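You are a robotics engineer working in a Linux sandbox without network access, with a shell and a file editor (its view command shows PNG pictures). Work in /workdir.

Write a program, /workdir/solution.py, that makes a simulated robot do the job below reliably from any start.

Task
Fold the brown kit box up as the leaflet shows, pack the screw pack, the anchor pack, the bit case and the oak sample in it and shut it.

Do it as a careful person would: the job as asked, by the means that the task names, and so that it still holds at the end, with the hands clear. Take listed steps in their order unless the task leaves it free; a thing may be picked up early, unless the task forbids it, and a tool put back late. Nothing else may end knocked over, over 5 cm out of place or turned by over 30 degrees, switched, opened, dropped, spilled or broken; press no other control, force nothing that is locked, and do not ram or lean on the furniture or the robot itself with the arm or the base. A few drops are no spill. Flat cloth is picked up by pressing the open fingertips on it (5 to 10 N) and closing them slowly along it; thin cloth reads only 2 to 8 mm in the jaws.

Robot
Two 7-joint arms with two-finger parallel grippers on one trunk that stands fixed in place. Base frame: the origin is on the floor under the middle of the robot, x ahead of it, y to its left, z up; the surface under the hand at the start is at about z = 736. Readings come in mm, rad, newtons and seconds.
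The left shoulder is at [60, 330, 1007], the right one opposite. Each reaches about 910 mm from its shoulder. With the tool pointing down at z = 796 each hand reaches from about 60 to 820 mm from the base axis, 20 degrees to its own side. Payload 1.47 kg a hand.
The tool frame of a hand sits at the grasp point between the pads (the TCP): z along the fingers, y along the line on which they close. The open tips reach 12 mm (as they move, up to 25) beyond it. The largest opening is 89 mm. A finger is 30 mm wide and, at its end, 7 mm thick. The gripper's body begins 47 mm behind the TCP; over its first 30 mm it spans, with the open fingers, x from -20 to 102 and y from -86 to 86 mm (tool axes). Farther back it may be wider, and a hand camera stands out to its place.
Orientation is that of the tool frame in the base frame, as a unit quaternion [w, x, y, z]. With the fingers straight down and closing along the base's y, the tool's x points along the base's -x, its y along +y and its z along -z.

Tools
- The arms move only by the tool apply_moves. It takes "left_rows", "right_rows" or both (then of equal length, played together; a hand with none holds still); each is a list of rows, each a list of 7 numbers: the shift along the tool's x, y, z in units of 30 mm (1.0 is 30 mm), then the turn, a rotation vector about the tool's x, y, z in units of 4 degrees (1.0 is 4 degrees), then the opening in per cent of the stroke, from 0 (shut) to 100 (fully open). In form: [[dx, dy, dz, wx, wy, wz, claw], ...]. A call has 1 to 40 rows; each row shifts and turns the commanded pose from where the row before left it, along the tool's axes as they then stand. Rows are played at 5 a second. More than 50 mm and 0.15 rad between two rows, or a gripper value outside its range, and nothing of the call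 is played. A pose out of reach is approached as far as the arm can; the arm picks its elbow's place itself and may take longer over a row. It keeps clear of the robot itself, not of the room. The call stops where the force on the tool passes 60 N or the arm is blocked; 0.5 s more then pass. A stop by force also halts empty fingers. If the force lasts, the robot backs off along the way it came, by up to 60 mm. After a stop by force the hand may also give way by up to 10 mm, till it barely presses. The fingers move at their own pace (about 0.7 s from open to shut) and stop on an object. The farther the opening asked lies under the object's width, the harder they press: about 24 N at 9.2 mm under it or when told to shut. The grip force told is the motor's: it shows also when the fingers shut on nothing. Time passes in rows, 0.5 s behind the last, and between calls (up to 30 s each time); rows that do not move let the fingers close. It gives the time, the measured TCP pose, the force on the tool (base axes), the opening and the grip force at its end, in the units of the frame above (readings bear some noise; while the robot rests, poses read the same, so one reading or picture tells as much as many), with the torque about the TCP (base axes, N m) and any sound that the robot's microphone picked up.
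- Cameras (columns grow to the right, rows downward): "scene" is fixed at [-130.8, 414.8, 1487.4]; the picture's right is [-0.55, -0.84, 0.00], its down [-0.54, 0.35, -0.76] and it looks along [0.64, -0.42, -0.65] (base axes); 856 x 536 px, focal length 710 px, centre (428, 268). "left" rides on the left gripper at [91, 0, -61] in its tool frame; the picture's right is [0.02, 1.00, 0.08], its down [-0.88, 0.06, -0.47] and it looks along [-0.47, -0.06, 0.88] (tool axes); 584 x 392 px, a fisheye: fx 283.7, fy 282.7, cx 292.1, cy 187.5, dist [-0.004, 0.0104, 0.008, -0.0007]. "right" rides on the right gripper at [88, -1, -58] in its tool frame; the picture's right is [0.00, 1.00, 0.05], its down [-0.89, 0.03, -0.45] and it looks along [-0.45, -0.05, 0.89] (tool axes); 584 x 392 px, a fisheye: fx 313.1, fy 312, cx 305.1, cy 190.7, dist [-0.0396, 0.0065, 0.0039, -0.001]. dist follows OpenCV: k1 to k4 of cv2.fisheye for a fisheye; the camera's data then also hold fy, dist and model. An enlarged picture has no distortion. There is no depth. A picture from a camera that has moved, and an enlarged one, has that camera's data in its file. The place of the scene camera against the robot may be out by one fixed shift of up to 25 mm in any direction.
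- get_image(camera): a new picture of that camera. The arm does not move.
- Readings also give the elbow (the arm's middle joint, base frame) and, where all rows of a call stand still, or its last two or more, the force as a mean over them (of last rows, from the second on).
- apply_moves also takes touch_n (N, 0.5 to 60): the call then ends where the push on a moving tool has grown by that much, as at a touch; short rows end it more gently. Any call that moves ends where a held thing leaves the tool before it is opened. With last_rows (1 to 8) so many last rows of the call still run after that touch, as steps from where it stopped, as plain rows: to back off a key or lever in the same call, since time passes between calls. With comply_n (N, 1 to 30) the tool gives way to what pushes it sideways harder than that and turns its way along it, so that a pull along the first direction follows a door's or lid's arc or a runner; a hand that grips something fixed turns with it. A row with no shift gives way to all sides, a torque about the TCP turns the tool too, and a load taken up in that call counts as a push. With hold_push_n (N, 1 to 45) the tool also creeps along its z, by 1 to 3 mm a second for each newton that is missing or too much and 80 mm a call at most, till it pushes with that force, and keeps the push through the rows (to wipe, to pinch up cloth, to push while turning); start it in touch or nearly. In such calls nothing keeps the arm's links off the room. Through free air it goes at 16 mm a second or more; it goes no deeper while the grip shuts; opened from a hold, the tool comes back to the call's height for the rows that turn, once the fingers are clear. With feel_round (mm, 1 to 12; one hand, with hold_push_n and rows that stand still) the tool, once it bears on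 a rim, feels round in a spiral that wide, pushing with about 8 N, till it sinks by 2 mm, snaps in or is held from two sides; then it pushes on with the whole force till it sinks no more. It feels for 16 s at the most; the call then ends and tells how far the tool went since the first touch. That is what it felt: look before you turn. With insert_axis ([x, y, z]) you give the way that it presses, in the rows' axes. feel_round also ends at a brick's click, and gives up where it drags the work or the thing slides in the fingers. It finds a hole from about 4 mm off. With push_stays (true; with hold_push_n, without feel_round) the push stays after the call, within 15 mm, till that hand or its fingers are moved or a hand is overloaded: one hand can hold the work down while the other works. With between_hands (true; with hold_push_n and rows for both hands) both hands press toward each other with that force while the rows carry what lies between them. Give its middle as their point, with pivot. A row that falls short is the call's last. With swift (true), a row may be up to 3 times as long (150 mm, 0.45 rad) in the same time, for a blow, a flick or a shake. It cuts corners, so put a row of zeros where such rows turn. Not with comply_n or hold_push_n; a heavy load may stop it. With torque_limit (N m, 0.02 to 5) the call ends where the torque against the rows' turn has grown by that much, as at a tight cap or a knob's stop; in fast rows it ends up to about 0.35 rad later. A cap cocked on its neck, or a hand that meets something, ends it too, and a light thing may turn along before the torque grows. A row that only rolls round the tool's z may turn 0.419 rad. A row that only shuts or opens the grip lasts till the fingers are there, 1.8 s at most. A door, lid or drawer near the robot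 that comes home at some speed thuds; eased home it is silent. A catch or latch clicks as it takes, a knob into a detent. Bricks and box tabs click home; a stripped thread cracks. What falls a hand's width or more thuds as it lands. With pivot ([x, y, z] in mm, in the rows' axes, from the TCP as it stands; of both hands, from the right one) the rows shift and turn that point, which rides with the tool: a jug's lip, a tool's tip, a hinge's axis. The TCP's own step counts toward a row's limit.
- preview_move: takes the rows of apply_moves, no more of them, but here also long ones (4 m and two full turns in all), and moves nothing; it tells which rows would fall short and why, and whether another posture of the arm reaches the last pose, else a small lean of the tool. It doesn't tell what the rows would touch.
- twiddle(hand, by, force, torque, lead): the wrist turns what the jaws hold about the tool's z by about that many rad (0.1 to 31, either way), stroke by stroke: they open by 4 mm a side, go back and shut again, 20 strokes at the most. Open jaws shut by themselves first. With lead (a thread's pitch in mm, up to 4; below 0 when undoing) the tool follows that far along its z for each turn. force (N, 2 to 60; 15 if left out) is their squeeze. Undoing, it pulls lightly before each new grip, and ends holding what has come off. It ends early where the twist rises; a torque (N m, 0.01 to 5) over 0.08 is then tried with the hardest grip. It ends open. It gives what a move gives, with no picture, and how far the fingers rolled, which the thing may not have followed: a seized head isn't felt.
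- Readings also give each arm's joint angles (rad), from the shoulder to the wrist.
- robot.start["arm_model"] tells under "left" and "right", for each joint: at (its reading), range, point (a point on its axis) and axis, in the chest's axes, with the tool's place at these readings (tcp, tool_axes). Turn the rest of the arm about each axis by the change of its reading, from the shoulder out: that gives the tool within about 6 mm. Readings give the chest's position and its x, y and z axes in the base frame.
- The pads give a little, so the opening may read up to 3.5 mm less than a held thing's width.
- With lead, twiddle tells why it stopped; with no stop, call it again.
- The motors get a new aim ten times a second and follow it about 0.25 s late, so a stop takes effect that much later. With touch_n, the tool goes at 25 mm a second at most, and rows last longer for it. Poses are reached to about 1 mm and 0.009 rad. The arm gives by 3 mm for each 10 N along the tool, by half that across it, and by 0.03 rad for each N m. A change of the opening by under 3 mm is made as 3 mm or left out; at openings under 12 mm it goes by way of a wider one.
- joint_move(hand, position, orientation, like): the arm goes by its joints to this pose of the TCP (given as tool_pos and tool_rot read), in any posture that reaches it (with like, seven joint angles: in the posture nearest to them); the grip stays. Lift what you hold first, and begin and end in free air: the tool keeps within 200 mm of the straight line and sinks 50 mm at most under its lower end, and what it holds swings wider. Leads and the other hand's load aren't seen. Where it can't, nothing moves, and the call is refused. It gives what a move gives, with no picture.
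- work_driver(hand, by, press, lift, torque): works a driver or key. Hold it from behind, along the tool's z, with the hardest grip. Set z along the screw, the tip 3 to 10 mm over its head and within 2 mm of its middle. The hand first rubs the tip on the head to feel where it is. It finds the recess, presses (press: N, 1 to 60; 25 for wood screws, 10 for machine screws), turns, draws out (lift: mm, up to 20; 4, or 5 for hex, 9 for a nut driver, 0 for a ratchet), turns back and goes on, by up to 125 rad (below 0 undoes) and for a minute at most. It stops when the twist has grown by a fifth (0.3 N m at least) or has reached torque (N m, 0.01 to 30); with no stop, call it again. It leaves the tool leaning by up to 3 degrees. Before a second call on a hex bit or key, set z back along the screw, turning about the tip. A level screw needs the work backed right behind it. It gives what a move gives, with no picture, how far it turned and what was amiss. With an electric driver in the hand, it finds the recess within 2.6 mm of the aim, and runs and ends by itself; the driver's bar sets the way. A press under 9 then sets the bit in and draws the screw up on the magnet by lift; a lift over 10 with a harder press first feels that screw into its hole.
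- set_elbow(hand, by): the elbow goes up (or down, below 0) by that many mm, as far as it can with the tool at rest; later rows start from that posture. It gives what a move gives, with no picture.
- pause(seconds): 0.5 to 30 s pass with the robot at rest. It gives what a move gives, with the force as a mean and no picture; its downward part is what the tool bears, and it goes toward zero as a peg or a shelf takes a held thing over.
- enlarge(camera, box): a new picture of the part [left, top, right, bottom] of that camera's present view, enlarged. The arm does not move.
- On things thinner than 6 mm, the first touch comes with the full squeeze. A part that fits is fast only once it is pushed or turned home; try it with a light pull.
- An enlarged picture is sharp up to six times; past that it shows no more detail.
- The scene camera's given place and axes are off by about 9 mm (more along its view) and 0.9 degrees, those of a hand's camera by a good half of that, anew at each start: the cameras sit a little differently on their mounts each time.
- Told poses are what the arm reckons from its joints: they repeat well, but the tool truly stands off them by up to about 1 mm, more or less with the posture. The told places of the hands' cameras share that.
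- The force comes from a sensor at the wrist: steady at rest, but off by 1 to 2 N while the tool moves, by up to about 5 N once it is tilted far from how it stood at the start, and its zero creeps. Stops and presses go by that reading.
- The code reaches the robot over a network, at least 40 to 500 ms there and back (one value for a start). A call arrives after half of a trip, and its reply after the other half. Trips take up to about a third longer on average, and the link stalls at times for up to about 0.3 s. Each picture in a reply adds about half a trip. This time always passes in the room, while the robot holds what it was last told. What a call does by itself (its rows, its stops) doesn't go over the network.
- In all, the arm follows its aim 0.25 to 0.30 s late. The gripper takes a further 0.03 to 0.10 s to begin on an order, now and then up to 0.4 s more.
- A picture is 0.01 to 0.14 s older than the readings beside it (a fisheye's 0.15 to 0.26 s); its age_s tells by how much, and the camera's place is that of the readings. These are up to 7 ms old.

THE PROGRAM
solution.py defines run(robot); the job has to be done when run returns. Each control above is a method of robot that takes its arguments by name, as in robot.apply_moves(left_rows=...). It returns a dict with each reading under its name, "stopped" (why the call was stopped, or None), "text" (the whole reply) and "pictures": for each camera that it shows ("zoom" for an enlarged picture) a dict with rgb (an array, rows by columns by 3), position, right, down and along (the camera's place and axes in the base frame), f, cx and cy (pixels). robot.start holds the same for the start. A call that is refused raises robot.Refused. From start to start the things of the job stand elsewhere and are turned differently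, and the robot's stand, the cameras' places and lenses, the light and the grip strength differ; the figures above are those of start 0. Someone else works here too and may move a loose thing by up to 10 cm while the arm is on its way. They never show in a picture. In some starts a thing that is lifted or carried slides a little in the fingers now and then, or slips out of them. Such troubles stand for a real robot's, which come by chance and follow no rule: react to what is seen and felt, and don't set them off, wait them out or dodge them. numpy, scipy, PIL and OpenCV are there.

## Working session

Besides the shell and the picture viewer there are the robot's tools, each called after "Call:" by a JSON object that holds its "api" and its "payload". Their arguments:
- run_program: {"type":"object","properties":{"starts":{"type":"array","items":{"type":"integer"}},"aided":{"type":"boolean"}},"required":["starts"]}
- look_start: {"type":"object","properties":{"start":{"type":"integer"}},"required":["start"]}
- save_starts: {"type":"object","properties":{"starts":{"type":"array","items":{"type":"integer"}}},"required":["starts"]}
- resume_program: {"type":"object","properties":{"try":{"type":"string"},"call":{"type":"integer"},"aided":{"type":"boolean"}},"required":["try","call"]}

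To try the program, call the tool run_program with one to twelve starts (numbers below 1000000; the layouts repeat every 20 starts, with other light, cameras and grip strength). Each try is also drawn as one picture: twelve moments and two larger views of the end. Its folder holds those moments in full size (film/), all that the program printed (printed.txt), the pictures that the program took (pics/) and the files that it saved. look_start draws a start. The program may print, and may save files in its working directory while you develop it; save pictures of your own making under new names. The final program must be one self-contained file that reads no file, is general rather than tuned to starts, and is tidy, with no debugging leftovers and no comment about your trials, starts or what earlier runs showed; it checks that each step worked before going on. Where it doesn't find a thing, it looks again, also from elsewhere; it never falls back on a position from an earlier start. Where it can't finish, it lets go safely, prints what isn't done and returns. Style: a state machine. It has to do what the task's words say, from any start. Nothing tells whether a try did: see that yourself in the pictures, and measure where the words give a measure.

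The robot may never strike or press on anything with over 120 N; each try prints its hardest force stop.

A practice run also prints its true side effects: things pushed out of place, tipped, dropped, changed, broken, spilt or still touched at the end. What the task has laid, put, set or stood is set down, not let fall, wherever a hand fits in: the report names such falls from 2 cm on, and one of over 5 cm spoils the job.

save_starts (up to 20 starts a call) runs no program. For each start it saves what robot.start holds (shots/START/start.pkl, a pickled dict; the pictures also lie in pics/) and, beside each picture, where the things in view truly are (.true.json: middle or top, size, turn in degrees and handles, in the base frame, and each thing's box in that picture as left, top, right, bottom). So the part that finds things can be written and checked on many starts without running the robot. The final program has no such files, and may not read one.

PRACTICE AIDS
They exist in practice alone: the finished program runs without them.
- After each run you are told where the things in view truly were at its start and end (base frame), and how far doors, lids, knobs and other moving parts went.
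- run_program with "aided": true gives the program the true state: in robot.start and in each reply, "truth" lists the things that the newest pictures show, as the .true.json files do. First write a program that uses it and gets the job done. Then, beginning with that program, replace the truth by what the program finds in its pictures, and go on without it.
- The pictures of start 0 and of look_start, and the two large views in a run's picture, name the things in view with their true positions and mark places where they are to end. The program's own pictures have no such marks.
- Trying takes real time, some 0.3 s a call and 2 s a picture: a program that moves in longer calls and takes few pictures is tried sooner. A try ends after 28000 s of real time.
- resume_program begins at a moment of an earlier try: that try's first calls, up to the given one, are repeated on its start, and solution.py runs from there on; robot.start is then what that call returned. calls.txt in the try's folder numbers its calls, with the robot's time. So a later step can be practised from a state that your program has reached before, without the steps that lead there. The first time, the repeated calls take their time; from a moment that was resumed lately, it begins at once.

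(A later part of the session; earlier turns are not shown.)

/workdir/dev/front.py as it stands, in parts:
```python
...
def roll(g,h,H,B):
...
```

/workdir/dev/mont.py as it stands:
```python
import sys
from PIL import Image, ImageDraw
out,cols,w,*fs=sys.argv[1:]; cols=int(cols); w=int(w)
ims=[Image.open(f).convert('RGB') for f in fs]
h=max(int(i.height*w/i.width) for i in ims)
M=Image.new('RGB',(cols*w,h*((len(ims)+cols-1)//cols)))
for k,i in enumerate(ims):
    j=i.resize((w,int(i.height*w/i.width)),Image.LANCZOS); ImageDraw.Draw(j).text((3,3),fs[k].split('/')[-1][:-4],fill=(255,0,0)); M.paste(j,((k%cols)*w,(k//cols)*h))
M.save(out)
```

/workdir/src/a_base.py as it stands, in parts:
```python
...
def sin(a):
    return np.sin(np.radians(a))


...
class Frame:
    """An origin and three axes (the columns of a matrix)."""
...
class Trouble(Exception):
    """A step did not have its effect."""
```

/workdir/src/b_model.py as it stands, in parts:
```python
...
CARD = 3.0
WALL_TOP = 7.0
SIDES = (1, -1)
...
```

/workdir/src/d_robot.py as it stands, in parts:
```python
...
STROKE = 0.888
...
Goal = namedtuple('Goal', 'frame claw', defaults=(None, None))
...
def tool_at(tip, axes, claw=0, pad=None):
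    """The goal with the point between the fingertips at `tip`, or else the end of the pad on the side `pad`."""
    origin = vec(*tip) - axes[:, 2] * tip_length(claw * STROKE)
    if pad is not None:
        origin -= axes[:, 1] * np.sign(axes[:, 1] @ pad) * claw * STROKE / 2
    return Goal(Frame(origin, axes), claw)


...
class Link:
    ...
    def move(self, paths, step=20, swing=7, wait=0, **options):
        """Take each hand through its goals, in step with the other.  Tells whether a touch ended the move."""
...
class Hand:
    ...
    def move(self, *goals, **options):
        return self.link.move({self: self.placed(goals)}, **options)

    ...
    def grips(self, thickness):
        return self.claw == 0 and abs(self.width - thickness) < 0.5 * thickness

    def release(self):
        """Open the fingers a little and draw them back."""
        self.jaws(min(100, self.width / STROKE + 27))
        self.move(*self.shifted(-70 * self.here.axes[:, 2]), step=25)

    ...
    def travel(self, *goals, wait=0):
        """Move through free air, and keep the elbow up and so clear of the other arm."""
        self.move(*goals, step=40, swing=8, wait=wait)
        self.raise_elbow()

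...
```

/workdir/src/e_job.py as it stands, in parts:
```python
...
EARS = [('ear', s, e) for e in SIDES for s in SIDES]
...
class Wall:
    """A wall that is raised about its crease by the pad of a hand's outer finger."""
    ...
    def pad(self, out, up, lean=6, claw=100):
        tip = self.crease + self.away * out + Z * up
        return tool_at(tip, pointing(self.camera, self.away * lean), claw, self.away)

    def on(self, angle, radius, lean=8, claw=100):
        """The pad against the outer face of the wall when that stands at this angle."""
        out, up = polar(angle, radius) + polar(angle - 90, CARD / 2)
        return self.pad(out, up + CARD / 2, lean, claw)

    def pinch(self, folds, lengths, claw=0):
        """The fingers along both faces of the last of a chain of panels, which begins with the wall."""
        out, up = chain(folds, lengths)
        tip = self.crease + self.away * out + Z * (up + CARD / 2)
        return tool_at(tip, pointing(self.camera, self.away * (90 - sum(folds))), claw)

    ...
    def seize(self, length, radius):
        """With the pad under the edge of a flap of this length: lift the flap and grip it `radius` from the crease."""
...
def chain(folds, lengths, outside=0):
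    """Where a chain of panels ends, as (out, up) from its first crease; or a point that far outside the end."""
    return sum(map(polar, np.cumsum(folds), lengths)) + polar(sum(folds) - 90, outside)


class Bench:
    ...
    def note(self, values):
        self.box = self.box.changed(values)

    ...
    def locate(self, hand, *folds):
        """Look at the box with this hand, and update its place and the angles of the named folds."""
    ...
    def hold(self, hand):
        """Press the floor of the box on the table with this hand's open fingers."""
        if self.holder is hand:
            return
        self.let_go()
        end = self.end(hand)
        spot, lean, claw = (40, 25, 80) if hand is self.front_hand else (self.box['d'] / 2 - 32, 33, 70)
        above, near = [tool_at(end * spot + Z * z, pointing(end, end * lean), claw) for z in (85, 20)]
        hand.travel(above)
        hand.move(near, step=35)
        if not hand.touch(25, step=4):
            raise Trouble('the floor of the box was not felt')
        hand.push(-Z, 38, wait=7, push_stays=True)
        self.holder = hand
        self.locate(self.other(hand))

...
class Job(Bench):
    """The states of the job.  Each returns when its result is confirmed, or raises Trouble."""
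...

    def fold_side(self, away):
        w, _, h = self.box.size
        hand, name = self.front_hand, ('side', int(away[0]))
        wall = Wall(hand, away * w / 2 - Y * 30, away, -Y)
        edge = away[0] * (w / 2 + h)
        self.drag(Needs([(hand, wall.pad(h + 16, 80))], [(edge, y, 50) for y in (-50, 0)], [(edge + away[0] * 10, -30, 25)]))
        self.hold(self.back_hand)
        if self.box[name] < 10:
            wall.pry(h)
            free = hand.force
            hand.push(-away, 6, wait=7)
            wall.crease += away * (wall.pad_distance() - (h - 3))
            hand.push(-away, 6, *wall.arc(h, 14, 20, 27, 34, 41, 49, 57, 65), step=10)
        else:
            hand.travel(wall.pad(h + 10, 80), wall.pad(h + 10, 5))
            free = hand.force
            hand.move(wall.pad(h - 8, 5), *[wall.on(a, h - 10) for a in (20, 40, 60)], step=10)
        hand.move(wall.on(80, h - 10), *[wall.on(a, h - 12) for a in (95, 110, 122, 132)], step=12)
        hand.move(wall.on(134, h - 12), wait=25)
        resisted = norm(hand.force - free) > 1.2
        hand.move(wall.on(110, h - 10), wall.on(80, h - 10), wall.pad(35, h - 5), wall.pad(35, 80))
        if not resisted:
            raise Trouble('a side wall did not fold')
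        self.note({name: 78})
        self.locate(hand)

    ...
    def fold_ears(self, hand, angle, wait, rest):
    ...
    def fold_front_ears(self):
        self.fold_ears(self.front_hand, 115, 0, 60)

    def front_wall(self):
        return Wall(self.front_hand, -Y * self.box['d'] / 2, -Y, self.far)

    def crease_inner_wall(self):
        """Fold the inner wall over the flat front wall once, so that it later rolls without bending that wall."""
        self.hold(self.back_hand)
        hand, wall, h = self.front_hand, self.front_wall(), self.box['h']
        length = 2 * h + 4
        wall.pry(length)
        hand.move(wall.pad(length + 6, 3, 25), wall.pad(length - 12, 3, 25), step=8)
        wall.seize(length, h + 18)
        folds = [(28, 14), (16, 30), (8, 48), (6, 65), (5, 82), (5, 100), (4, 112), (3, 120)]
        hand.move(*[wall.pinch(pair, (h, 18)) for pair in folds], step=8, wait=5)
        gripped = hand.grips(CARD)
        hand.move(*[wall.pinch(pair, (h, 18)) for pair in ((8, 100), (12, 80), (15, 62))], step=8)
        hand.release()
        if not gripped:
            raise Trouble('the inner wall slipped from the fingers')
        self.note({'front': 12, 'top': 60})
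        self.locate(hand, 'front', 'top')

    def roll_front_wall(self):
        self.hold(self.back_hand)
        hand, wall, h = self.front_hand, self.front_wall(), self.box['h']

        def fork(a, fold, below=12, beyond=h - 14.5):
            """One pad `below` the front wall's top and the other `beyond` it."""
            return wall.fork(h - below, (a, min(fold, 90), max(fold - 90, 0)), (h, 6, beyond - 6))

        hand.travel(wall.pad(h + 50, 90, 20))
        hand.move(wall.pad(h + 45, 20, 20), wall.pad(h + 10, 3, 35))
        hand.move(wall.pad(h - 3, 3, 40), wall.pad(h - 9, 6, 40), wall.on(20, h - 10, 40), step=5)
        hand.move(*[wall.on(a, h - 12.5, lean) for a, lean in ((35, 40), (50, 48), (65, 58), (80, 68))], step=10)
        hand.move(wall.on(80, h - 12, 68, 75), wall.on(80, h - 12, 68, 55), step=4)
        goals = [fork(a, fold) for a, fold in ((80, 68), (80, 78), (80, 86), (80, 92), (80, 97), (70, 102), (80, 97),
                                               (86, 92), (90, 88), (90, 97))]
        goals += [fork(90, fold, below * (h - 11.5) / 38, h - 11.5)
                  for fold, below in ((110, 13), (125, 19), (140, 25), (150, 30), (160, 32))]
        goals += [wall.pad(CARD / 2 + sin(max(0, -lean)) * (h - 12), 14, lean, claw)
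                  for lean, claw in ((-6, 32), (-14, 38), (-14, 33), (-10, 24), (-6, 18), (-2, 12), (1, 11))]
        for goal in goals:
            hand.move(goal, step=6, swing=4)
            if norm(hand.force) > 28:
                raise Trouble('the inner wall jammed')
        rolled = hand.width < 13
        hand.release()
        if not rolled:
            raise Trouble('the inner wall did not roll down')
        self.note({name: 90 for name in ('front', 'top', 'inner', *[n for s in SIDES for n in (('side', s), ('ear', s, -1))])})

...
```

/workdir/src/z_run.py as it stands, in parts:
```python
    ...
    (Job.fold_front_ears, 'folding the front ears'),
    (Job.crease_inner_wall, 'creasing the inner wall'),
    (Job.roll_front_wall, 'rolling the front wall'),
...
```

Call:
{"api": "resume_program", "payload": {"try": "046_start100", "call": 146, "aided": true}}

```text
start 100: the program ran to its end; ended at 364 s after 43 calls; force stops 0; side effects: kit box is still touched; kit box roll is still touched; kit box inner is still touched; picture: runs/047_start100/film.png
truly, at the start (base frame, mm): brown kit box middle [477.0, 32.0, 738.0], turned 141.0 degrees; screw pack middle [778.0, -273.0, 745.0], turned 60.0 degrees; brown kit box inside top [476.0, 31.0, 739.0], turned 141.0 degrees; anchor pack middle [453.0, 421.0, 746.0], turned -161.0 degrees; bit case middle [550.0, 312.0, 746.0], turned 163.0 degrees; oak sample middle [588.0, -276.0, 745.0], turned -9.0 degrees; brown kit box left lid wing middle [439.0, -208.0, 738.0], turned to 0.0 degrees (shut 90.0, open 0.0); brown kit box left back ear middle [513.0, -134.0, 738.0], turned to 0.0 degrees (shut 90.0, open 0.0); brown kit box back wall middle [410.0, -50.0, 738.0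], turned to -0.0 degrees (shut 90.0, open 0.0); brown kit box lid middle [346.0, -127.0, 738.0], turned to -0.0 degrees (shut 90.0, open 0.0); brown kit box left side middle [580.0, -53.0, 738.0], turned to 0.0 degrees (shut 90.0, open 0.0); brown kit box lid flap middle [285.0, -202.0, 738.0], turned to 0.0 degrees (shut 90.0, open 0.0); brown kit box right lid wing middle [249.0, -52.0, 738.0], turned to 0.0 degrees (shut 90.0, open 0.0); brown kit box right front ear middle [442.0, 198.0, 738.0], turned to -0.0 degrees (shut 90.0, open 0.0); brown kit box right back ear middle [308.0, 35.0, 738.0], turned to 0.0 degrees (shut 90.0, open 0.0); brown kit box right side middle [374.0, 116.0, 738.0], turned to 0.0 degrees (shut 90.0, open 0.0)
truly, at the end (base frame, mm): brown kit box middle [499.0, 79.0, 738.0], turned -179.0 degrees; screw pack middle [778.0, -273.0, 745.0], turned 60.0 degrees; brown kit box inside top [499.0, 77.0, 739.0], turned -179.0 degrees; anchor pack middle [453.0, 421.0, 746.0], turned -161.0 degrees; bit case middle [550.0, 312.0, 746.0], turned 163.0 degrees; oak sample middle [611.0, -282.0, 745.0], turned -28.0 degrees; brown kit box wall top middle [499.0, 126.0, 785.0], turned to -0.7 degrees (shut 90.0, open 0.0); brown kit box front wall middle [498.0, 143.0, 760.0], turned to 123.7 degrees (shut 90.0, open 0.0); brown kit box inner wall middle [498.0, 140.0, 810.0], turned to -68.4 degrees (shut 90.0, open 0.0); brown kit box back wall middle [500.0, -27.0, 738.0], turned to 0.0 degrees (shut 90.0, open 0.0); brown kit box left back ear middle [604.0, 4.0, 778.0], turned to 88.7 degrees (shut 90.0, open 0.0); brown kit box right back ear middle [395.0, 2.0, 778.0], turned to 88.5 degrees (shut 90.0, open 0.0); brown kit box left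 front ear middle [617.0, 127.0, 764.0], turned to 161.3 degrees (shut 90.0, open 0.0); brown kit box right front ear middle [380.0, 125.0, 764.0], turned to 161.3 degrees (shut 90.0, open 0.0); brown kit box left side middle [624.0, 80.0, 757.0], turned to 45.1 degrees (shut 90.0, open 0.0); brown kit box right side middle [374.0, 78.0, 757.0], turned to 45.1 degrees (shut 90.0, open 0.0)
truly, parts that move: brown kit box left lid wing turns from 90 (shut) to 0 (open) degrees: 0 at the start, 0 to 0 on the way, 0 at the end; brown kit box left back ear turns from 90 (shut) to 0 (open) degrees: 0 at the start, -1 to 157.1 on the way, 88.7 at the end; brown kit box back wall turns from 90 (shut) to 0 (open) degrees: -0 at the start, -0 to 1.4 on the way, 0 at the end; brown kit box lid turns from 90 (shut) to 0 (open) degrees: -0 at the start, -0.1 to -0 on the way, -0 at the end; brown kit box left side turns from 90 (shut) to 0 (open) degrees: 0 at the start, 0 to 134.7 on the way, 45.1 at the end; brown kit box lid flap turns from 90 (shut) to 0 (open) degrees: 0 at the start, 0 to 0 on the way, -0 at the end; brown kit box right lid wing turns from 90 (shut) to 0 (open) degrees: 0 at the start, 0 to 0 on the way, 0 at the end; brown kit box right front ear turns from 90 (shut) to 0 (open) degrees: -0 at the start, -0 to 161.5 on the way, 161.3 at the end
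```

```bash
cd /workdir && dev/s . . 150 | grep -v "elbow\|get_image"
```

```text
# runs/047_start100
== crease_inner_wall call 146 t 287 
147 pry:3 F [0.2 -151.9 84.5] f[0 0 -1] w89 lbe=92 lfe=57 ls=71 rbe=91 rfe=57 rs=74 E[0 0 -1]-0 
148 pry:4 F [-0.7 -151.4 11.9] f[0 0 -1] w89 E[0 0 -1]-0 
149 pry:7 F [0.5 -152.2 5.4] f[0 0 0] w89 E[0 0 -1]-0 
150 pry:9 F [-1.2 -146.2 4.9] f[0 -11 2] w89 E[0 0 -1]-0 
151 pry:11 F [0.3 -111.6 77.3] f[0 0 0] w89 fw=3 wt=-2 E[0 0 -1]-0 
152 pry:13 F [-0.6 -153.9 8.7] f[0 0 0] w89 E[0 0 -1]-0 
153 pry:7 F [0.3 -153.5 5.4] f[0 0 0] w89 E[0 0 -1]-0 
154 pry:9 F [-0.5 -145.7 4.8] f[0 -14 1] w89 E[0 0 -1]-0 
155 pry:11 F [-0.3 -112.4 77.9] f[1 -4 0] w89 fw=28 iw=14 wt=19 E[-1 1 -1]-0 
156 pry:13 F [0.2 -150.9 7.4] f[0 0 0] w89 fw=7 iw=0 wt=4 E[-1 1 -1]-0 
157 crease_inner_wall:6 F [-0.4 -140.3 22.5] f[0 -3 0] w89 fw=9 E[-1 1 -1]-0 
158 seize:3 F [0.9 -122.6 94.9] f[1 -3 -2] w89 fw=29 iw=7 rbe=93 wt=13 E[-1 1 -1]-0 t1 
159 seize:4 F [-0.7 -133.2 47.4] f[1 -2 -2] w14 fw=32 iw=3 lbe=89 ls=65 rbe=89 rs=66 wt=9 E[-1 1 -1]-0 
160 seize:5 F [-0.8 -134.6 47.3] f[-1 -3 0] w3 fw=38 iw=-2 rs=64 wt=5 E[-1 1 -1]-0 
161 crease_inner_wall:9 F [-1.1 -131.4 21.1] f[-3 -12 5] w3 fw=7 iw=96 lfe=62 ls=62 rfe=62 rs=62 wt=21 E[-1 1 -1]-0 
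162 crease_inner_wall:11 F [-0.8 -135.8 33.7] f[1 -17 5] w3 fw=19 iw=49 lfe=57 rfe=57 wt=11 E[-1 2 -1]-0 
163 release:2 F [-0.7 -136. 33.7] f[0 0 -1] w27 fw=16 wt=9 E[-1 2 -1]-0 
164 release:3 F [1.6 -141.9 99.2] f[0 0 0] w27 E[-1 2 -1]-0 
165 locate:6 F [-0.3 -125.2 149.6] f[0 0 0] w0 E[-1 2 -1]-0 
 fit share 0.79 sp 0.32 at [498.4 79.1 180.6] s+=65 s-=66 e++=89 e-+=88 e+-=59 e--=59 front=9 top=63
== roll_front_wall call 166 t 332 E[0 0 -1]-1 fw=16 iw=49 lbe=89 lfe=57 ls=62 rbe=89 rfe=57 rs=62 wt=9
167 roll_front_wall:8 F [0.4 -140.2 104.4] f[0 0 0] w89 E[0 0 -1]0 
168 roll_front_wall:9 F [0.1 -107.1 29.6] f[0 0 0] w89 E[0 0 -1]0 
169 roll_front_wall:10 F [-0.5 -89.9 43.5] f[1 -6 1] w89 fw=25 E[0 0 -1]0 
170 roll_front_wall:11 F [-0.4 -72.5 84.8] f[1 -7 5] w89 fw=77 iw=-27 lfe=82 ls=60 rfe=82 rs=60 wt=-8 E[0 0 -1]0 
171 roll_front_wall:12 F [-0.2 -76.6 63.6] f[-1 -4 2] w50 fw=82 iw=-16 lfe=85 rfe=85 wt=-4 E[0 0 -1]0 
172 roll_front_wall:20 F [1.2 -70.3 58.3] f[0 -3 -2] w48 fw=80 iw=-6 wt=-1 E[0 0 -1]0 
173 roll_front_wall:20 F [0.8 -69.2 55.6] f[1 -3 -3] w45 E[0 0 -1]0 
174 roll_front_wall:20 F [-0.3 -69.3 54.8] f[0 -3 -2] w45 fw=78 lfe=83 rfe=83 E[0 0 -1]0 
175 roll_front_wall:20 F [-0.5 -68.8 52.6] f[0 -3 -2] w43 E[-1 0 -1]0 
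176 roll_front_wall:20 F [-1. -68.3 51.3] f[-1 -3 -1] w43 E[-1 0 -1]0 
177 roll_front_wall:20 F [0.9 -76.9 49.7] f[-1 -3 0] w41 fw=69 lfe=78 ls=62 rfe=78 E[-1 0 -1]0 
178 roll_front_wall:20 F [1.1 -68.8 49.3] f[0 -3 -2] w41 fw=79 lfe=84 rfe=84 E[-1 0 -1]0 
179 roll_front_wall:20 F [0.8 -63.9 49.9] f[1 -3 -3] w41 fw=86 lfe=87 rfe=87 E[-1 0 -1]0 
180 roll_front_wall:20 F [-0.7 -59.9 51.2] f[2 -4 -2] w44 fw=88 lfe=89 rfe=89 E[-1 0 -1]-1 
181 roll_front_wall:20 F [-0.6 -60.3 48.4] f[-1 -3 -1] w42 E[-1 0 -1]-1 
182 roll_front_wall:20 F [-1. -58.9 44.2] f[1 -4 3] w42 fw=90 iw=-3 rs=62 E[-1 0 -1]-1 
183 roll_front_wall:20 F [-1.3 -60.5 42.7] f[5 -3 16] w39 E[-1 0 -1]-1 
184 roll_front_wall:20 F [-0.8 -68. 27.6] f[6 -9 18] w32 fw=112 iw=-56 lfe=154 ls=60 rfe=154 rs=60 wt=-4 E[-1 0 -1]-1 
185 roll_front_wall:20 F [-0.5 -62.4 24.3] f[4 -2 16] w30 fw=117 iw=-64 lfe=156 ls=53 rfe=157 rs=53 E[-1 0 -1]-1 
186 roll_front_wall:20 F [-0.7 -63.1 25.6] f[2 6 23] w29 iw=-60 lfe=149 ls=51 rfe=149 rs=51 E[-1 0 -1]-1 
187 roll_front_wall:20 F [-1.5 -65.7 21.8] f[8 7 38] w34 fw=122 iw=-67 lfe=161 ls=47 rfe=162 rs=47 wt=-1 E[-1 0 -1]0 
!! TROUBLE roll_front_wall the inner wall jammed
== END call 189 t 364 E[-1 0 -1]0 fw=124 iw=-67 lbe=89 lfe=161 ls=47 rbe=89 rfe=162 rs=47 wt=-1
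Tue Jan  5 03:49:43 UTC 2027
```

```bash
cd /workdir && python3 - <<'E'
p='src/e_job.py'; s=open(p).read()
a=s.index("        wall.seize(length, h + 18)"); b=s.index("        goals += [wall.pad(CARD / 2 + sin(max")
s=s[:a]+'''        wall.seize(length, sum(lengths))
        folds = [(28, 14), (16, 30), (8, 48), (6, 65), (6, 82), (6, 95), (6, 108)]
        hand.move(*[wall.pinch(pair, lengths) for pair in folds], step=8, wait=5)
        hand.move(*[wall.pinch(pair, lengths) for pair in ((15, 85), (30, 65), (45, 52), (60, 45), (70, 42))], step=8)
        gripped = hand.grips(CARD)
        hand.move(*[wall.pinch((a, 50), lengths) for a in (55, 42, 30)], step=8)
        hand.release()
        if not gripped:
            raise Trouble('the inner wall slipped from the fingers')
        self.note({'front': 30, 'inner': 55})
        self.locate(hand, 'front', 'inner')

    def roll_front_wall(self):
        self.hold(self.back_hand)
        hand, wall, h = self.front_hand, self.front_wall(), self.box['h']
        lengths = h, WALL_TOP, h - 19

        def fork(a, fold, below=10):
            """One pad `below` the front wall's top and the other on the inner wall."""
            return wall.fork(h - below, (a, max(fold - 100, 0), min(fold, 100)), lengths)

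        first = fork(80, 60)
        shifts = [chain((a, 0, fold), lengths) - chain((80, 0, 60), lengths)
                  for a, fold in ((30, 20), (32, 55), (48, 57), (64, 59), (80, 60))]
        goals = [Goal(Frame((0, -out, up)) * first.frame, first.claw) for out, up in (shifts[0] + (0, 70), *shifts)]
        hand.travel(goals[0])
        hand.move(*goals[1:], step=15)
        goals = [fork(a, fold) for a, fold in ((81, 75), (83, 88), (86, 98), (88, 108))]
        goals += [fork(90, fold, below * (h - 19) / 30) for fold, below in ((118, 11), (129, 14), (140, 19), (150, 23), (160, 26))]
'''+s[b:]
s=s.replace("        length = 2 * h + 4\n","        length, lengths = 2 * h + 4, (h + WALL_TOP, 11)\n")
s=s.replace("self.fold_ears(self.front_hand, 115, 0, 60)","self.fold_ears(self.front_hand, 130, 0, 68)")
open(p,'w').write(s)
E
dev/b from=046_start100:fold_front_ears
```

```text
resume runs/046_start100 call 130
```

Call:
{"api": "resume_program", "payload": {"try": "046_start100", "call": 130, "aided": true}}

```text
start 100: the program ran to its end; ended at 347 s after 45 calls; force stops 0; side effects: kit box is still touched; kit box inner is still touched; kit box right back ear is still touched; kit box left back ear is still touched; picture: runs/048_start100/film.png
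truly, at the start (base frame, mm): brown kit box middle [477.0, 32.0, 738.0], turned 141.0 degrees; screw pack middle [778.0, -273.0, 745.0], turned 60.0 degrees; brown kit box inside top [476.0, 31.0, 739.0], turned 141.0 degrees; anchor pack middle [453.0, 421.0, 746.0], turned -161.0 degrees; bit case middle [550.0, 312.0, 746.0], turned 163.0 degrees; oak sample middle [588.0, -276.0, 745.0], turned -9.0 degrees; brown kit box left lid wing middle [439.0, -208.0, 738.0], turned to 0.0 degrees (shut 90.0, open 0.0); brown kit box left back ear middle [513.0, -134.0, 738.0], turned to 0.0 degrees (shut 90.0, open 0.0); brown kit box back wall middle [410.0, -50.0, 738.0], turned to -0.0 degrees (shut 90.0, open 0.0); brown kit box lid middle [346.0, -127.0, 738.0], turned to -0.0 degrees (shut 90.0, open 0.0); brown kit box left side middle [580.0, -53.0, 738.0], turned to 0.0 degrees (shut 90.0, open 0.0); brown kit box lid flap middle [285.0, -202.0, 738.0], turned to 0.0 degrees (shut 90.0, open 0.0); brown kit box right lid wing middle [249.0, -52.0, 738.0], turned to 0.0 degrees (shut 90.0, open 0.0); brown kit box right front ear middle [442.0, 198.0, 738.0], turned to -0.0 degrees (shut 90.0, open 0.0); brown kit box right back ear middle [308.0, 35.0, 738.0], turned to 0.0 degrees (shut 90.0, open 0.0); brown kit box right side middle [374.0, 116.0, 738.0], turned to 0.0 degrees (shut 90.0, open 0.0)
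truly, at the end (base frame, mm): brown kit box middle [501.0, 82.0, 738.0], turned -180.0 degrees; screw pack middle [778.0, -273.0, 745.0], turned 60.0 degrees; brown kit box inside top [501.0, 80.0, 739.0], turned -180.0 degrees; anchor pack middle [453.0, 421.0, 746.0], turned -161.0 degrees; bit case middle [550.0, 311.0, 746.0], turned 164.0 degrees; oak sample middle [611.0, -282.0, 745.0], turned -28.0 degrees; brown kit box wall top middle [500.0, 155.0, 795.0], turned to 6.6 degrees (shut 90.0, open 0.0); brown kit box inner wall middle [500.0, 129.0, 802.0], turned to 70.4 degrees (shut 90.0, open 0.0); brown kit box back wall middle [501.0, -24.0, 738.0], turned to 0.0 degrees (shut 90.0, open 0.0); brown kit box front wall middle [500.0, 159.0, 765.0], turned to 95.0 degrees (shut 90.0, open 0.0); brown kit box left back ear middle [587.0, 8.0, 772.0], turned to 92.9 degrees (shut 90.0, open 0.0); brown kit box right back ear middle [416.0, 7.0, 771.0], turned to 91.3 degrees (shut 90.0, open 0.0); brown kit box left front ear middle [587.0, 147.0, 771.0], turned to 111.4 degrees (shut 90.0, open 0.0); brown kit box right front ear middle [415.0, 147.0, 771.0], turned to 108.5 degrees (shut 90.0, open 0.0); brown kit box left side middle [614.0, 83.0, 764.0], turned to 74.1 degrees (shut 90.0, open 0.0); brown kit box right side middle [387.0, 81.0, 764.0], turned to 75.1 degrees (shut 90.0, open 0.0)
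truly, parts that move: brown kit box left lid wing turns from 90 (shut) to 0 (open) degrees: 0 at the start, 0 to 0 on the way, 0 at the end; brown kit box left back ear turns from 90 (shut) to 0 (open) degrees: 0 at the start, -1 to 157.1 on the way, 92.9 at the end; brown kit box back wall turns from 90 (shut) to 0 (open) degrees: -0 at the start, -0 to 0.3 on the way, 0 at the end; brown kit box lid turns from 90 (shut) to 0 (open) degrees: -0 at the start, -0.1 to -0 on the way, -0 at the end; brown kit box left side turns from 90 (shut) to 0 (open) degrees: 0 at the start, 0 to 134.7 on the way, 74.1 at the end; brown kit box lid flap turns from 90 (shut) to 0 (open) degrees: 0 at the start, 0 to 0 on the way, -0 at the end; brown kit box right lid wing turns from 90 (shut) to 0 (open) degrees: 0 at the start, 0 to 0 on the way, 0 at the end; brown kit box right front ear turns from 90 (shut) to 0 (open) degrees: -0 at the start, -0 to 128.7 on the way, 108.5 at the end
```

```bash
cd /workdir && dev/s . . 150 | grep -v "elbow\|get_image\|pry:\|fold_ears\|hold:"
```

```text
# runs/048_start100
== fold_front_ears call 130 t 258 
131 let_go:2 F [1.2 -41.1 31.1] f[1 0 -1] w71 lbe=89 ls=72 rbe=89 rs=73 E[0 -1 -1]-0 
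132 let_go:2 F [-0.2 -125.3 150.4] f[1 0 -1] w0 E[0 -1 -1]-0 
137 locate:6 F [-0.4 -125. 150.1] f[0 0 0] w0 E[-1 -1 -1]-0 
 fit share 0.72 sp 0.27 at [496.2 80. 180.4] s+=75 s-=74 e++=88 e-+=88
145 locate:6 F [-0.1 -125.3 149.7] f[0 0 0] w0 E[-2 -2 -1]-0 
 fit share 0.75 sp 0.20 at [498.7 81.1 180.3] s+=75 s-=74 e++=88 e-+=89 e+-=68 e--=67
== crease_inner_wall call 146 t 286 E[1 -1 -1]-0 lbe=91 lfe=64 ls=70 rbe=89 rfe=64 rs=73
157 crease_inner_wall:6 F [-0.9 -141.5 22.9] f[0 -5 0] w89 fw=11 E[-1 -1 -1]-0 
158 seize:3 F [0.6 -120.7 93.5] f[1 -2 -2] w89 fw=35 iw=5 wt=7 E[-1 -1 -1]-0 
159 seize:4 F [0.1 -133.9 48. ] f[2 -2 -2] w14 iw=3 rbe=91 wt=4 E[-1 -1 -1]-0 
160 seize:5 F [-0.1 -134.8 48.4] f[-1 -2 -1] w3 fw=39 iw=0 rfe=67 wt=2 E[-1 -1 -1]-0 
161 crease_inner_wall:9 F [-0.7 -134.9 19.7] f[-1 -1 3] w3 fw=6 iw=97 rfe=64 wt=11 E[-1 -1 -1]-0 
162 crease_inner_wall:10 F [-0.5 -97.2 68.7] f[-2 -5 6] w3 fw=68 iw=43 lfe=81 rfe=82 wt=2 E[-1 -1 -1]-0 
163 crease_inner_wall:12 F [-0.7 -134.7 42.3] f[0 -6 4] w3 fw=29 iw=50 lfe=64 rfe=64 E[-1 -1 -1]-0 
164 release:2 F [-0.5 -134.3 41.8] f[0 0 0] w27 E[-1 -1 -1]-0 
165 release:3 F [0.6 -143.7 108.5] f[0 0 0] w27 E[-1 -1 -1]-0 
166 locate:6 F [0.3 -124.9 149.8] f[0 0 0] w0 E[-2 -1 -1]-0 
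 fit share 0.68 sp 0.30 at [501.2 81.6 180.3] front=30 inner=48
== roll_front_wall call 167 t 334 E[0 0 -1]-0 fw=29 iw=50 lbe=91 lfe=64 ls=70 rbe=91 rfe=64 rs=73 wt=2
168 roll_front_wall:13 F [0.5 -166.8 109.7] f[1 0 0] w47 E[0 0 -1]-0 
169 roll_front_wall:14 F [-1.3 -78.3 65. ] f[0 -4 2] w48 fw=76 iw=61 lfe=84 rfe=84 E[0 0 -1]-0 
170 roll_front_wall:20 F [-0.7 -70.8 60.8] f[-1 -3 3] w43 fw=83 iw=67 lfe=89 rfe=87 wt=4 E[0 0 -1]-0 
171 roll_front_wall:20 F [-0.8 -67.2 61.4] f[0 -1 9] w42 fw=88 lfe=97 rfe=95 E[0 0 -1]-0 
172 roll_front_wall:20 F [-1. -61.9 60.8] f[2 4 20] w42 fw=94 iw=69 lbe=93 lfe=107 ls=72 rfe=105 E[0 0 -1]-0 
173 roll_front_wall:20 F [-0.8 -60.9 61.6] f[11 3 39] w42 lfe=111 ls=74 rfe=108 rs=75 wt=6 E[0 0 -1]-0 
!! TROUBLE roll_front_wall the inner wall jammed
== END call 175 t 347 E[0 0 -1]-0 fw=94 iw=69 lbe=93 lfe=111 ls=74 rbe=91 rfe=108 rs=75 wt=6
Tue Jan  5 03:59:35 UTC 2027
```

```bash
cd /workdir && ls runs/048_start100/pics | tail -8; ls runs/048_start100/film; python3 dev/mont.py dev/v.png 2 700 $(ls runs/048_start100/pics/*.png | tail -2) $(ls runs/048_start100/film/*.png | tail -2)
```

```text
180_left.json
180_left.png
203_left.json
203_left.png
211_left.json
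211_left.png
212_right.json
212_right.png
00_0s.png
01_25s.png
02_53s.png
03_72s.png
04_90s.png
05_116s.png
06_138s.png
07_173s.png
08_206s.png
09_244s.png
10_302s.png
11_347s.png
```

View /workdir/dev/v.png

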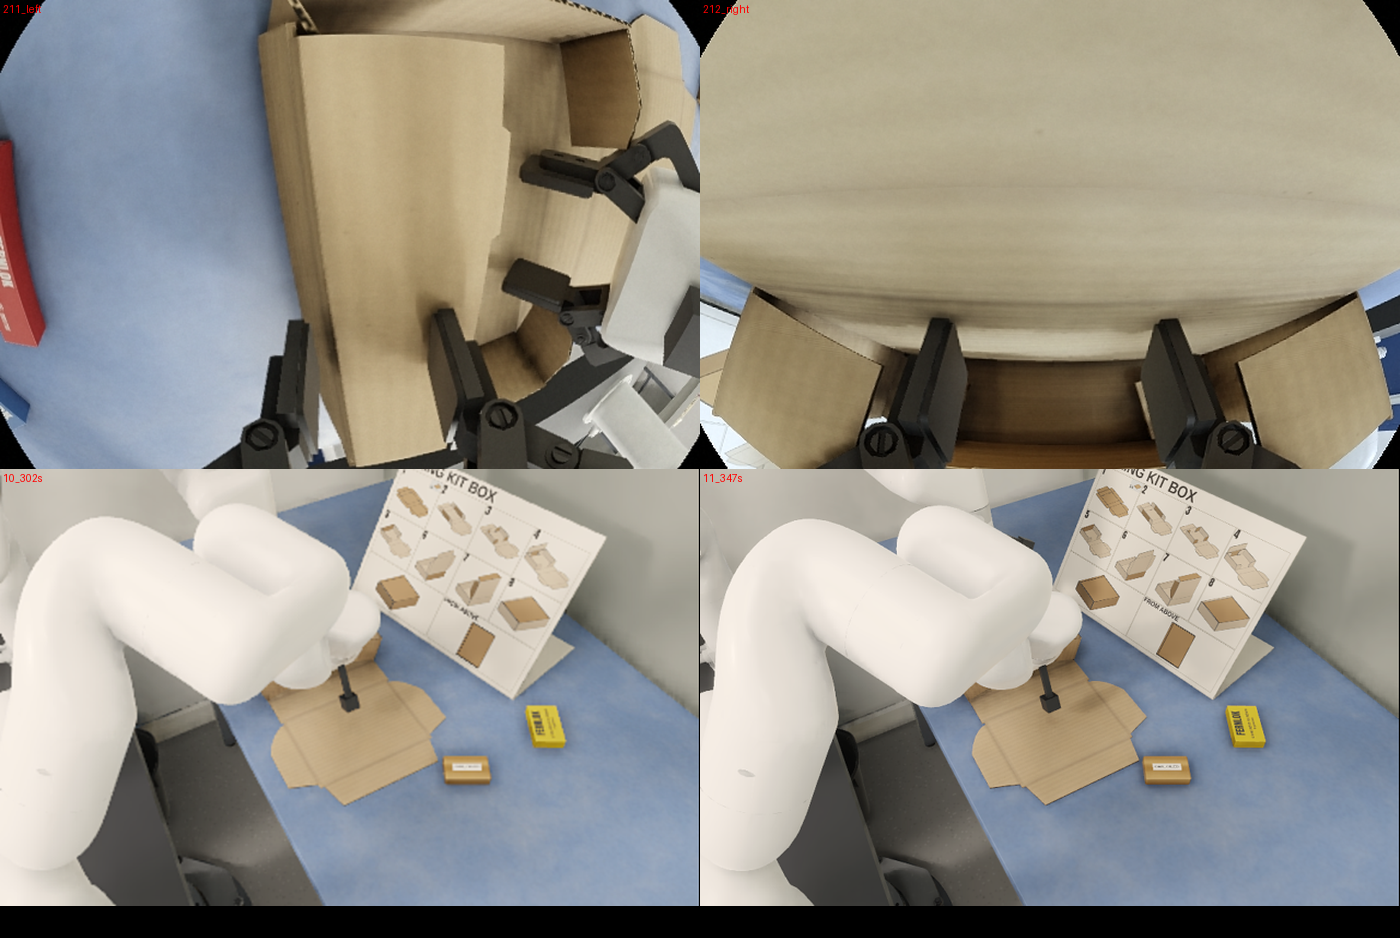

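```bash
cd /workdir
python3 - <<'E'
p='src/e_job.py'; s=open(p).read()
s=s.replace('''        above, near = [tool_at(end * spot''','''        if self.box['ear', 1, 1]:
            claw = min(claw, (self.box['w'] - 2 * self.box['h'] - 72) / STROKE)
        above, near = [tool_at(end * spot''')
s=s.replace("((30, 20), (32, 55),","((30, 35), (34, 55),")
open(p,'w').write(s)
E
dev/b from=046_start100:fold_front_ears
```

```text
resume runs/046_start100 call 130
```

Call:
{"api": "resume_program", "payload": {"try": "046_start100", "call": 130, "aided": true}}

```text
start 100: the program ran to its end; ended at 349 s after 46 calls; force stops 0; side effects: kit box is still touched; kit box inner is still touched; picture: runs/049_start100/film.png
truly, at the start (base frame, mm): brown kit box middle [477.0, 32.0, 738.0], turned 141.0 degrees; screw pack middle [778.0, -273.0, 745.0], turned 60.0 degrees; brown kit box inside top [476.0, 31.0, 739.0], turned 141.0 degrees; anchor pack middle [453.0, 421.0, 746.0], turned -161.0 degrees; bit case middle [550.0, 312.0, 746.0], turned 163.0 degrees; oak sample middle [588.0, -276.0, 745.0], turned -9.0 degrees; brown kit box left lid wing middle [439.0, -208.0, 738.0], turned to 0.0 degrees (shut 90.0, open 0.0); brown kit box left back ear middle [513.0, -134.0, 738.0], turned to 0.0 degrees (shut 90.0, open 0.0); brown kit box back wall middle [410.0, -50.0, 738.0], turned to -0.0 degrees (shut 90.0, open 0.0); brown kit box lid middle [346.0, -127.0, 738.0], turned to -0.0 degrees (shut 90.0, open 0.0); brown kit box left side middle [580.0, -53.0, 738.0], turned to 0.0 degrees (shut 90.0, open 0.0); brown kit box lid flap middle [285.0, -202.0, 738.0], turned to 0.0 degrees (shut 90.0, open 0.0); brown kit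 box right lid wing middle [249.0, -52.0, 738.0], turned to 0.0 degrees (shut 90.0, open 0.0); brown kit box right front ear middle [442.0, 198.0, 738.0], turned to -0.0 degrees (shut 90.0, open 0.0); brown kit box right back ear middle [308.0, 35.0, 738.0], turned to 0.0 degrees (shut 90.0, open 0.0); brown kit box right side middle [374.0, 116.0, 738.0], turned to 0.0 degrees (shut 90.0, open 0.0)
truly, at the end (base frame, mm): brown kit box middle [500.0, 83.0, 738.0], turned -179.0 degrees; screw pack middle [778.0, -273.0, 745.0], turned 60.0 degrees; brown kit box inside top [500.0, 82.0, 739.0], turned -179.0 degrees; anchor pack middle [453.0, 421.0, 746.0], turned -161.0 degrees; bit case middle [550.0, 312.0, 746.0], turned 163.0 degrees; oak sample middle [611.0, -282.0, 745.0], turned -28.0 degrees; brown kit box wall top middle [499.0, 155.0, 795.0], turned to 5.4 degrees (shut 90.0, open 0.0); brown kit box inner wall middle [499.0, 128.0, 801.0], turned to 71.4 degrees (shut 90.0, open 0.0); brown kit box back wall middle [502.0, -22.0, 738.0], turned to 0.0 degrees (shut 90.0, open 0.0); brown kit box front wall middle [499.0, 159.0, 765.0], turned to 97.0 degrees (shut 90.0, open 0.0); brown kit box right back ear middle [416.0, 5.0, 772.0], turned to 88.6 degrees (shut 90.0, open 0.0); brown kit box left back ear middle [588.0, 9.0, 772.0], turned to 88.7 degrees (shut 90.0, open 0.0); brown kit box left front ear middle [587.0, 146.0, 771.0], turned to 118.9 degrees (shut 90.0, open 0.0); brown kit box right front ear middle [410.0, 142.0, 771.0], turned to 119.4 degrees (shut 90.0, open 0.0); brown kit box right side middle [386.0, 81.0, 764.0], turned to 73.0 degrees (shut 90.0, open 0.0); brown kit box left side middle [614.0, 86.0, 764.0], turned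 to 73.2 degrees (shut 90.0, open 0.0)
truly, parts that move: brown kit box left lid wing turns from 90 (shut) to 0 (open) degrees: 0 at the start, 0 to 0 on the way, 0 at the end; brown kit box left back ear turns from 90 (shut) to 0 (open) degrees: 0 at the start, 0 to 88.8 on the way, 88.7 at the end; brown kit box back wall turns from 90 (shut) to 0 (open) degrees: -0 at the start, -0 to -0 on the way, 0 at the end; brown kit box lid turns from 90 (shut) to 0 (open) degrees: -0 at the start, -0 to -0 on the way, -0 at the end; brown kit box left side turns from 90 (shut) to 0 (open) degrees: 0 at the start, 0 to 79.5 on the way, 73.2 at the end; brown kit box lid flap turns from 90 (shut) to 0 (open) degrees: 0 at the start, 0 to 0 on the way, 0 at the end; brown kit box right lid wing turns from 90 (shut) to 0 (open) degrees: 0 at the start, 0 to 0 on the way, 0 at the end; brown kit box right front ear turns from 90 (shut) to 0 (open) degrees: -0 at the start, -0 to 128.6 on the way, 119.4 at the end
```

```bash
cd /workdir && dev/s . . 150 | sed -n '/== roll/,$p' | grep -v "elbow\|get_image\|pry:\|fold_ears\|hold:"
```

```text
== roll_front_wall call 167 t 335 E[0 2 -1]-0 fw=30 iw=49 lbe=89 lfe=66 ls=66 rbe=89 rfe=64 rs=65 wt=1
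168 roll_front_wall:13 F [0.4 -158.8 114.3] f[1 0 0] w47 E[0 2 -1]-0 
169 roll_front_wall:14 F [-1.3 -77.9 65.2] f[0 -4 1] w48 fw=74 iw=61 lfe=82 rfe=82 wt=3 E[0 2 -1]-0 
170 roll_front_wall:20 F [0.5 -71.3 60.6] f[0 -2 1] w45 fw=82 iw=68 lfe=90 rfe=91 rs=67 E[0 2 -1]-0 
171 roll_front_wall:20 F [0.8 -72.8 61.3] f[1 -2 1] w44 fw=80 lfe=88 rfe=89 E[0 2 -1]-0 
172 roll_front_wall:20 F [-0.3 -66.7 61.3] f[4 0 10] w44 fw=87 lfe=99 ls=68 rfe=100 E[0 2 -1]-0 
173 roll_front_wall:20 F [-1.5 -60.9 59.8] f[6 5 19] w43 fw=94 lfe=112 ls=70 rfe=112 rs=70 E[0 2 -1]-0 
174 roll_front_wall:20 F [-1.6 -58.5 60. ] f[9 11 32] w42 fw=97 iw=71 lfe=119 ls=73 rfe=119 rs=73 wt=5 E[0 2 -1]-0 
!! TROUBLE roll_front_wall the inner wall jammed
== END call 176 t 348 E[0 2 -1]-0 fw=97 iw=71 lbe=89 lfe=119 ls=73 rbe=89 rfe=119 rs=73 wt=5
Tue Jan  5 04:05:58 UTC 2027
```

```bash
cd /workdir
python3 - <<'E'
p='src/e_job.py'; s=open(p).read()
s=s.replace('''        self.fold_ears(self.front_hand, 130, 0, 68)
''','''        self.fold_ears(self.front_hand, 152, 5, 83)

    def square_sides(self):
        """Folding the ears has splayed the side walls; push them upright again."""
        self.hold(self.back_hand)
        hand, h = self.front_hand, self.box['h']
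        for s in SIDES:
            wall = self.side_wall(s * X)
            hand.travel(wall.pad(35, 85), wall.pad(35, h - 10))
            hand.move(wall.on(80, h - 10), wall.on(101, h - 10), step=12, wait=3)
            hand.move(wall.pad(25, h - 10), wall.pad(25, 85))
''')
s=s.replace('''    def fold_side(self, away):''','''    def side_wall(self, away):
        return Wall(self.front_hand, away * self.box['w'] / 2 - Y * 30, away, -Y)

    def fold_side(self, away):''').replace("wall = Wall(hand, away * w / 2 - Y * 30, away, -Y)","wall = self.side_wall(away)")
s=s.replace("((81, 75), (83, 88), (86, 98), (88, 108))","((84, 72), (85, 85), (85, 97), (85, 108))")
s=s.replace("goals += [fork(90, fold, below * (h - 19) / 30)","goals += [fork(87, fold, below * (h - 19) / 30)")
open(p,'w').write(s)
p='src/z_run.py'; s=open(p).read()
s=s.replace('''    (Job.crease_inner_wall''','''    (Job.square_sides, 'squaring the side walls'),
    (Job.crease_inner_wall''')
open(p,'w').write(s)
E
dev/b from=046_start100:fold_front_ears
```

```text
resume runs/046_start100 call 130
```

Call:
{"api": "resume_program", "payload": {"try": "046_start100", "call": 130, "aided": true}}

```text
start 100: the program ran to its end; ended at 372 s after 56 calls; force stops 0; side effects: kit box is still touched; kit box inner is still touched; picture: runs/050_start100/film.png
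truly, at the start (base frame, mm): brown kit box middle [477.0, 32.0, 738.0], turned 141.0 degrees; screw pack middle [778.0, -273.0, 745.0], turned 60.0 degrees; brown kit box inside top [476.0, 31.0, 739.0], turned 141.0 degrees; anchor pack middle [453.0, 421.0, 746.0], turned -161.0 degrees; bit case middle [550.0, 312.0, 746.0], turned 163.0 degrees; oak sample middle [588.0, -276.0, 745.0], turned -9.0 degrees; brown kit box left lid wing middle [439.0, -208.0, 738.0], turned to 0.0 degrees (shut 90.0, open 0.0); brown kit box left back ear middle [513.0, -134.0, 738.0], turned to 0.0 degrees (shut 90.0, open 0.0); brown kit box back wall middle [410.0, -50.0, 738.0], turned to -0.0 degrees (shut 90.0, open 0.0); brown kit box lid middle [346.0, -127.0, 738.0], turned to -0.0 degrees (shut 90.0, open 0.0); brown kit box left side middle [580.0, -53.0, 738.0], turned to 0.0 degrees (shut 90.0, open 0.0); brown kit box lid flap middle [285.0, -202.0, 738.0], turned to 0.0 degrees (shut 90.0, open 0.0); brown kit box right lid wing middle [249.0, -52.0, 738.0], turned to 0.0 degrees (shut 90.0, open 0.0); brown kit box right front ear middle [442.0, 198.0, 738.0], turned to -0.0 degrees (shut 90.0, open 0.0); brown kit box right back ear middle [308.0, 35.0, 738.0], turned to 0.0 degrees (shut 90.0, open 0.0); brown kit box right side middle [374.0, 116.0, 738.0], turned to 0.0 degrees (shut 90.0, open 0.0)
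truly, at the end (base frame, mm): brown kit box middle [500.0, 84.0, 738.0], turned -178.0 degrees; screw pack middle [778.0, -273.0, 745.0], turned 60.0 degrees; brown kit box inside top [501.0, 82.0, 739.0], turned -178.0 degrees; anchor pack middle [453.0, 421.0, 746.0], turned -161.0 degrees; bit case middle [550.0, 312.0, 746.0], turned 163.0 degrees; oak sample middle [611.0, -282.0, 745.0], turned -28.0 degrees; brown kit box inner wall middle [499.0, 133.0, 797.0], turned to 82.8 degrees (shut 90.0, open 0.0); brown kit box wall top middle [498.0, 160.0, 795.0], turned to 7.7 degrees (shut 90.0, open 0.0); brown kit box back wall middle [504.0, -22.0, 738.0], turned to 0.0 degrees (shut 90.0, open 0.0); brown kit box front wall middle [498.0, 162.0, 765.0], turned to 92.3 degrees (shut 90.0, open 0.0); brown kit box right back ear middle [420.0, 5.0, 770.0], turned to 88.5 degrees (shut 90.0, open 0.0); brown kit box left back ear middle [586.0, 10.0, 770.0], turned to 88.7 degrees (shut 90.0, open 0.0); brown kit box left front ear middle [581.0, 156.0, 770.0], turned to 101.0 degrees (shut 90.0, open 0.0); brown kit box right front ear middle [416.0, 150.0, 770.0], turned to 102.2 degrees (shut 90.0, open 0.0); brown kit box right side middle [389.0, 80.0, 764.0], turned to 78.7 degrees (shut 90.0, open 0.0); brown kit box left side middle [612.0, 87.0, 764.0], turned to 78.6 degrees (shut 90.0, open 0.0)
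truly, parts that move: brown kit box left lid wing turns from 90 (shut) to 0 (open) degrees: 0 at the start, 0 to 0 on the way, 0 at the end; brown kit box left back ear turns from 90 (shut) to 0 (open) degrees: 0 at the start, 0 to 88.8 on the way, 88.7 at the end; brown kit box back wall turns from 90 (shut) to 0 (open) degrees: -0 at the start, -0 to -0 on the way, 0 at the end; brown kit box lid turns from 90 (shut) to 0 (open) degrees: -0 at the start, -0 to -0 on the way, -0 at the end; brown kit box left side turns from 90 (shut) to 0 (open) degrees: 0 at the start, 0 to 91.9 on the way, 78.6 at the end; brown kit box lid flap turns from 90 (shut) to 0 (open) degrees: 0 at the start, 0 to 0 on the way, 0 at the end; brown kit box right lid wing turns from 90 (shut) to 0 (open) degrees: 0 at the start, 0 to 0 on the way, 0 at the end; brown kit box right front ear turns from 90 (shut) to 0 (open) degrees: -0 at the start, -0 to 148.8 on the way, 102.2 at the end
```

```bash
cd /workdir && dev/s . . 150 | grep -v "elbow\|get_image\|pry:\|fold_ears\|hold:\|seize\|release\|locate\|let_go"
```

```text
# runs/050_start100
== fold_front_ears call 130 t 258 
 fit share 0.77 sp 0.27 at [496. 79.8 180.5] s+=74 s-=75 e++=88 e-+=88
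 fit share 0.81 sp 0.19 at [497.9 81.4 180.7] s+=75 s-=77 e++=88 e-+=89 e+-=83 e--=83
== square_sides call 146 t 289 E[1 -1 -1]0 lbe=89 lfe=79 ls=75 rbe=89 rfe=80 rs=75
147 square_sides:6 F [97.1 -30. 47.4] f[0 0 0] w89 E[1 -1 -1]0 
148 square_sides:7 F [61.4 -30.8 49.9] f[14 -1 4] w89 rs=92 E[0 -1 -1]0 
149 square_sides:8 F [80.2 -30.2 90.3] f[0 0 0] w89 rs=77 E[0 -1 -1]0 
150 square_sides:6 F [-96.5 -29.6 47.4] f[0 0 -1] w89 E[0 -1 -1]0 
151 square_sides:7 F [-60.6 -31.9 51.3] f[-10 1 -4] w89 ls=92 E[1 -2 -1]0 
152 square_sides:8 F [-82.5 -28.2 89.1] f[0 0 -1] w89 ls=78 E[1 -2 -1]0 
== crease_inner_wall call 152 t 302 E[1 -2 -1]0 lbe=89 lfe=79 ls=78 rbe=89 rfe=80 rs=77
167 crease_inner_wall:6 F [0.6 -138.6 22.4] f[0 0 0] w89 el-49 E[-1 -2 -1]0 
171 crease_inner_wall:9 F [-1.4 -136. 20. ] f[-1 -3 4] w3 fw=7 iw=93 wt=14 E[-2 -2 -1]0 
172 crease_inner_wall:10 F [-1.6 -96.5 68.7] f[-6 -4 3] w3 fw=70 iw=38 lfe=84 ls=76 rfe=84 rs=75 wt=4 E[-2 -2 -1]1 
173 crease_inner_wall:12 F [-1.5 -134.2 43.7] f[-5 -5 3] w3 fw=31 iw=46 lfe=79 rfe=80 E[-2 -2 -1]1 
 fit share 0.64 sp 0.26 at [500.9 83.1 181.8] front=32 inner=48
== roll_front_wall call 177 t 357 E[1 -1 -1]0 fw=31 iw=46 lbe=89 lfe=79 ls=76 rbe=89 rfe=80 rs=75 wt=4
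178 roll_front_wall:13 F [-0.3 -159.6 114.4] f[0 0 0] w48 E[1 -1 -1]0 
179 roll_front_wall:14 F [0. -77.2 65.3] f[0 -4 2] w48 fw=78 iw=56 lfe=86 ls=74 rfe=85 E[1 -1 -1]0 
180 roll_front_wall:20 F [0.1 -67.7 61.1] f[0 -2 1] w44 fw=86 iw=61 lfe=89 rfe=90 wt=6 E[1 -1 -1]0 
181 roll_front_wall:20 F [-0.1 -66.1 59.8] f[2 0 6] w43 fw=88 iw=67 lfe=93 rfe=94 E[1 -1 -1]0 
182 roll_front_wall:20 F [-0.3 -64.3 58.3] f[3 3 14] w42 fw=90 iw=73 lfe=97 ls=76 rfe=98 E[1 -1 -1]0 
183 roll_front_wall:20 F [-0.5 -63.1 57.5] f[8 5 25] w42 fw=93 iw=78 lfe=101 rfe=102 rs=77 E[1 -1 -1]0 
184 roll_front_wall:20 F [-0.8 -59.6 56.1] f[15 9 42] w41 iw=82 ls=78 wt=8 E[1 -1 -1]0 
!! TROUBLE roll_front_wall the inner wall jammed
== END call 186 t 372 E[1 -1 -1]0 fw=93 iw=82 lbe=89 lfe=101 ls=78 rbe=89 rfe=102 rs=79 wt=8
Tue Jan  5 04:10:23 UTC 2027
```

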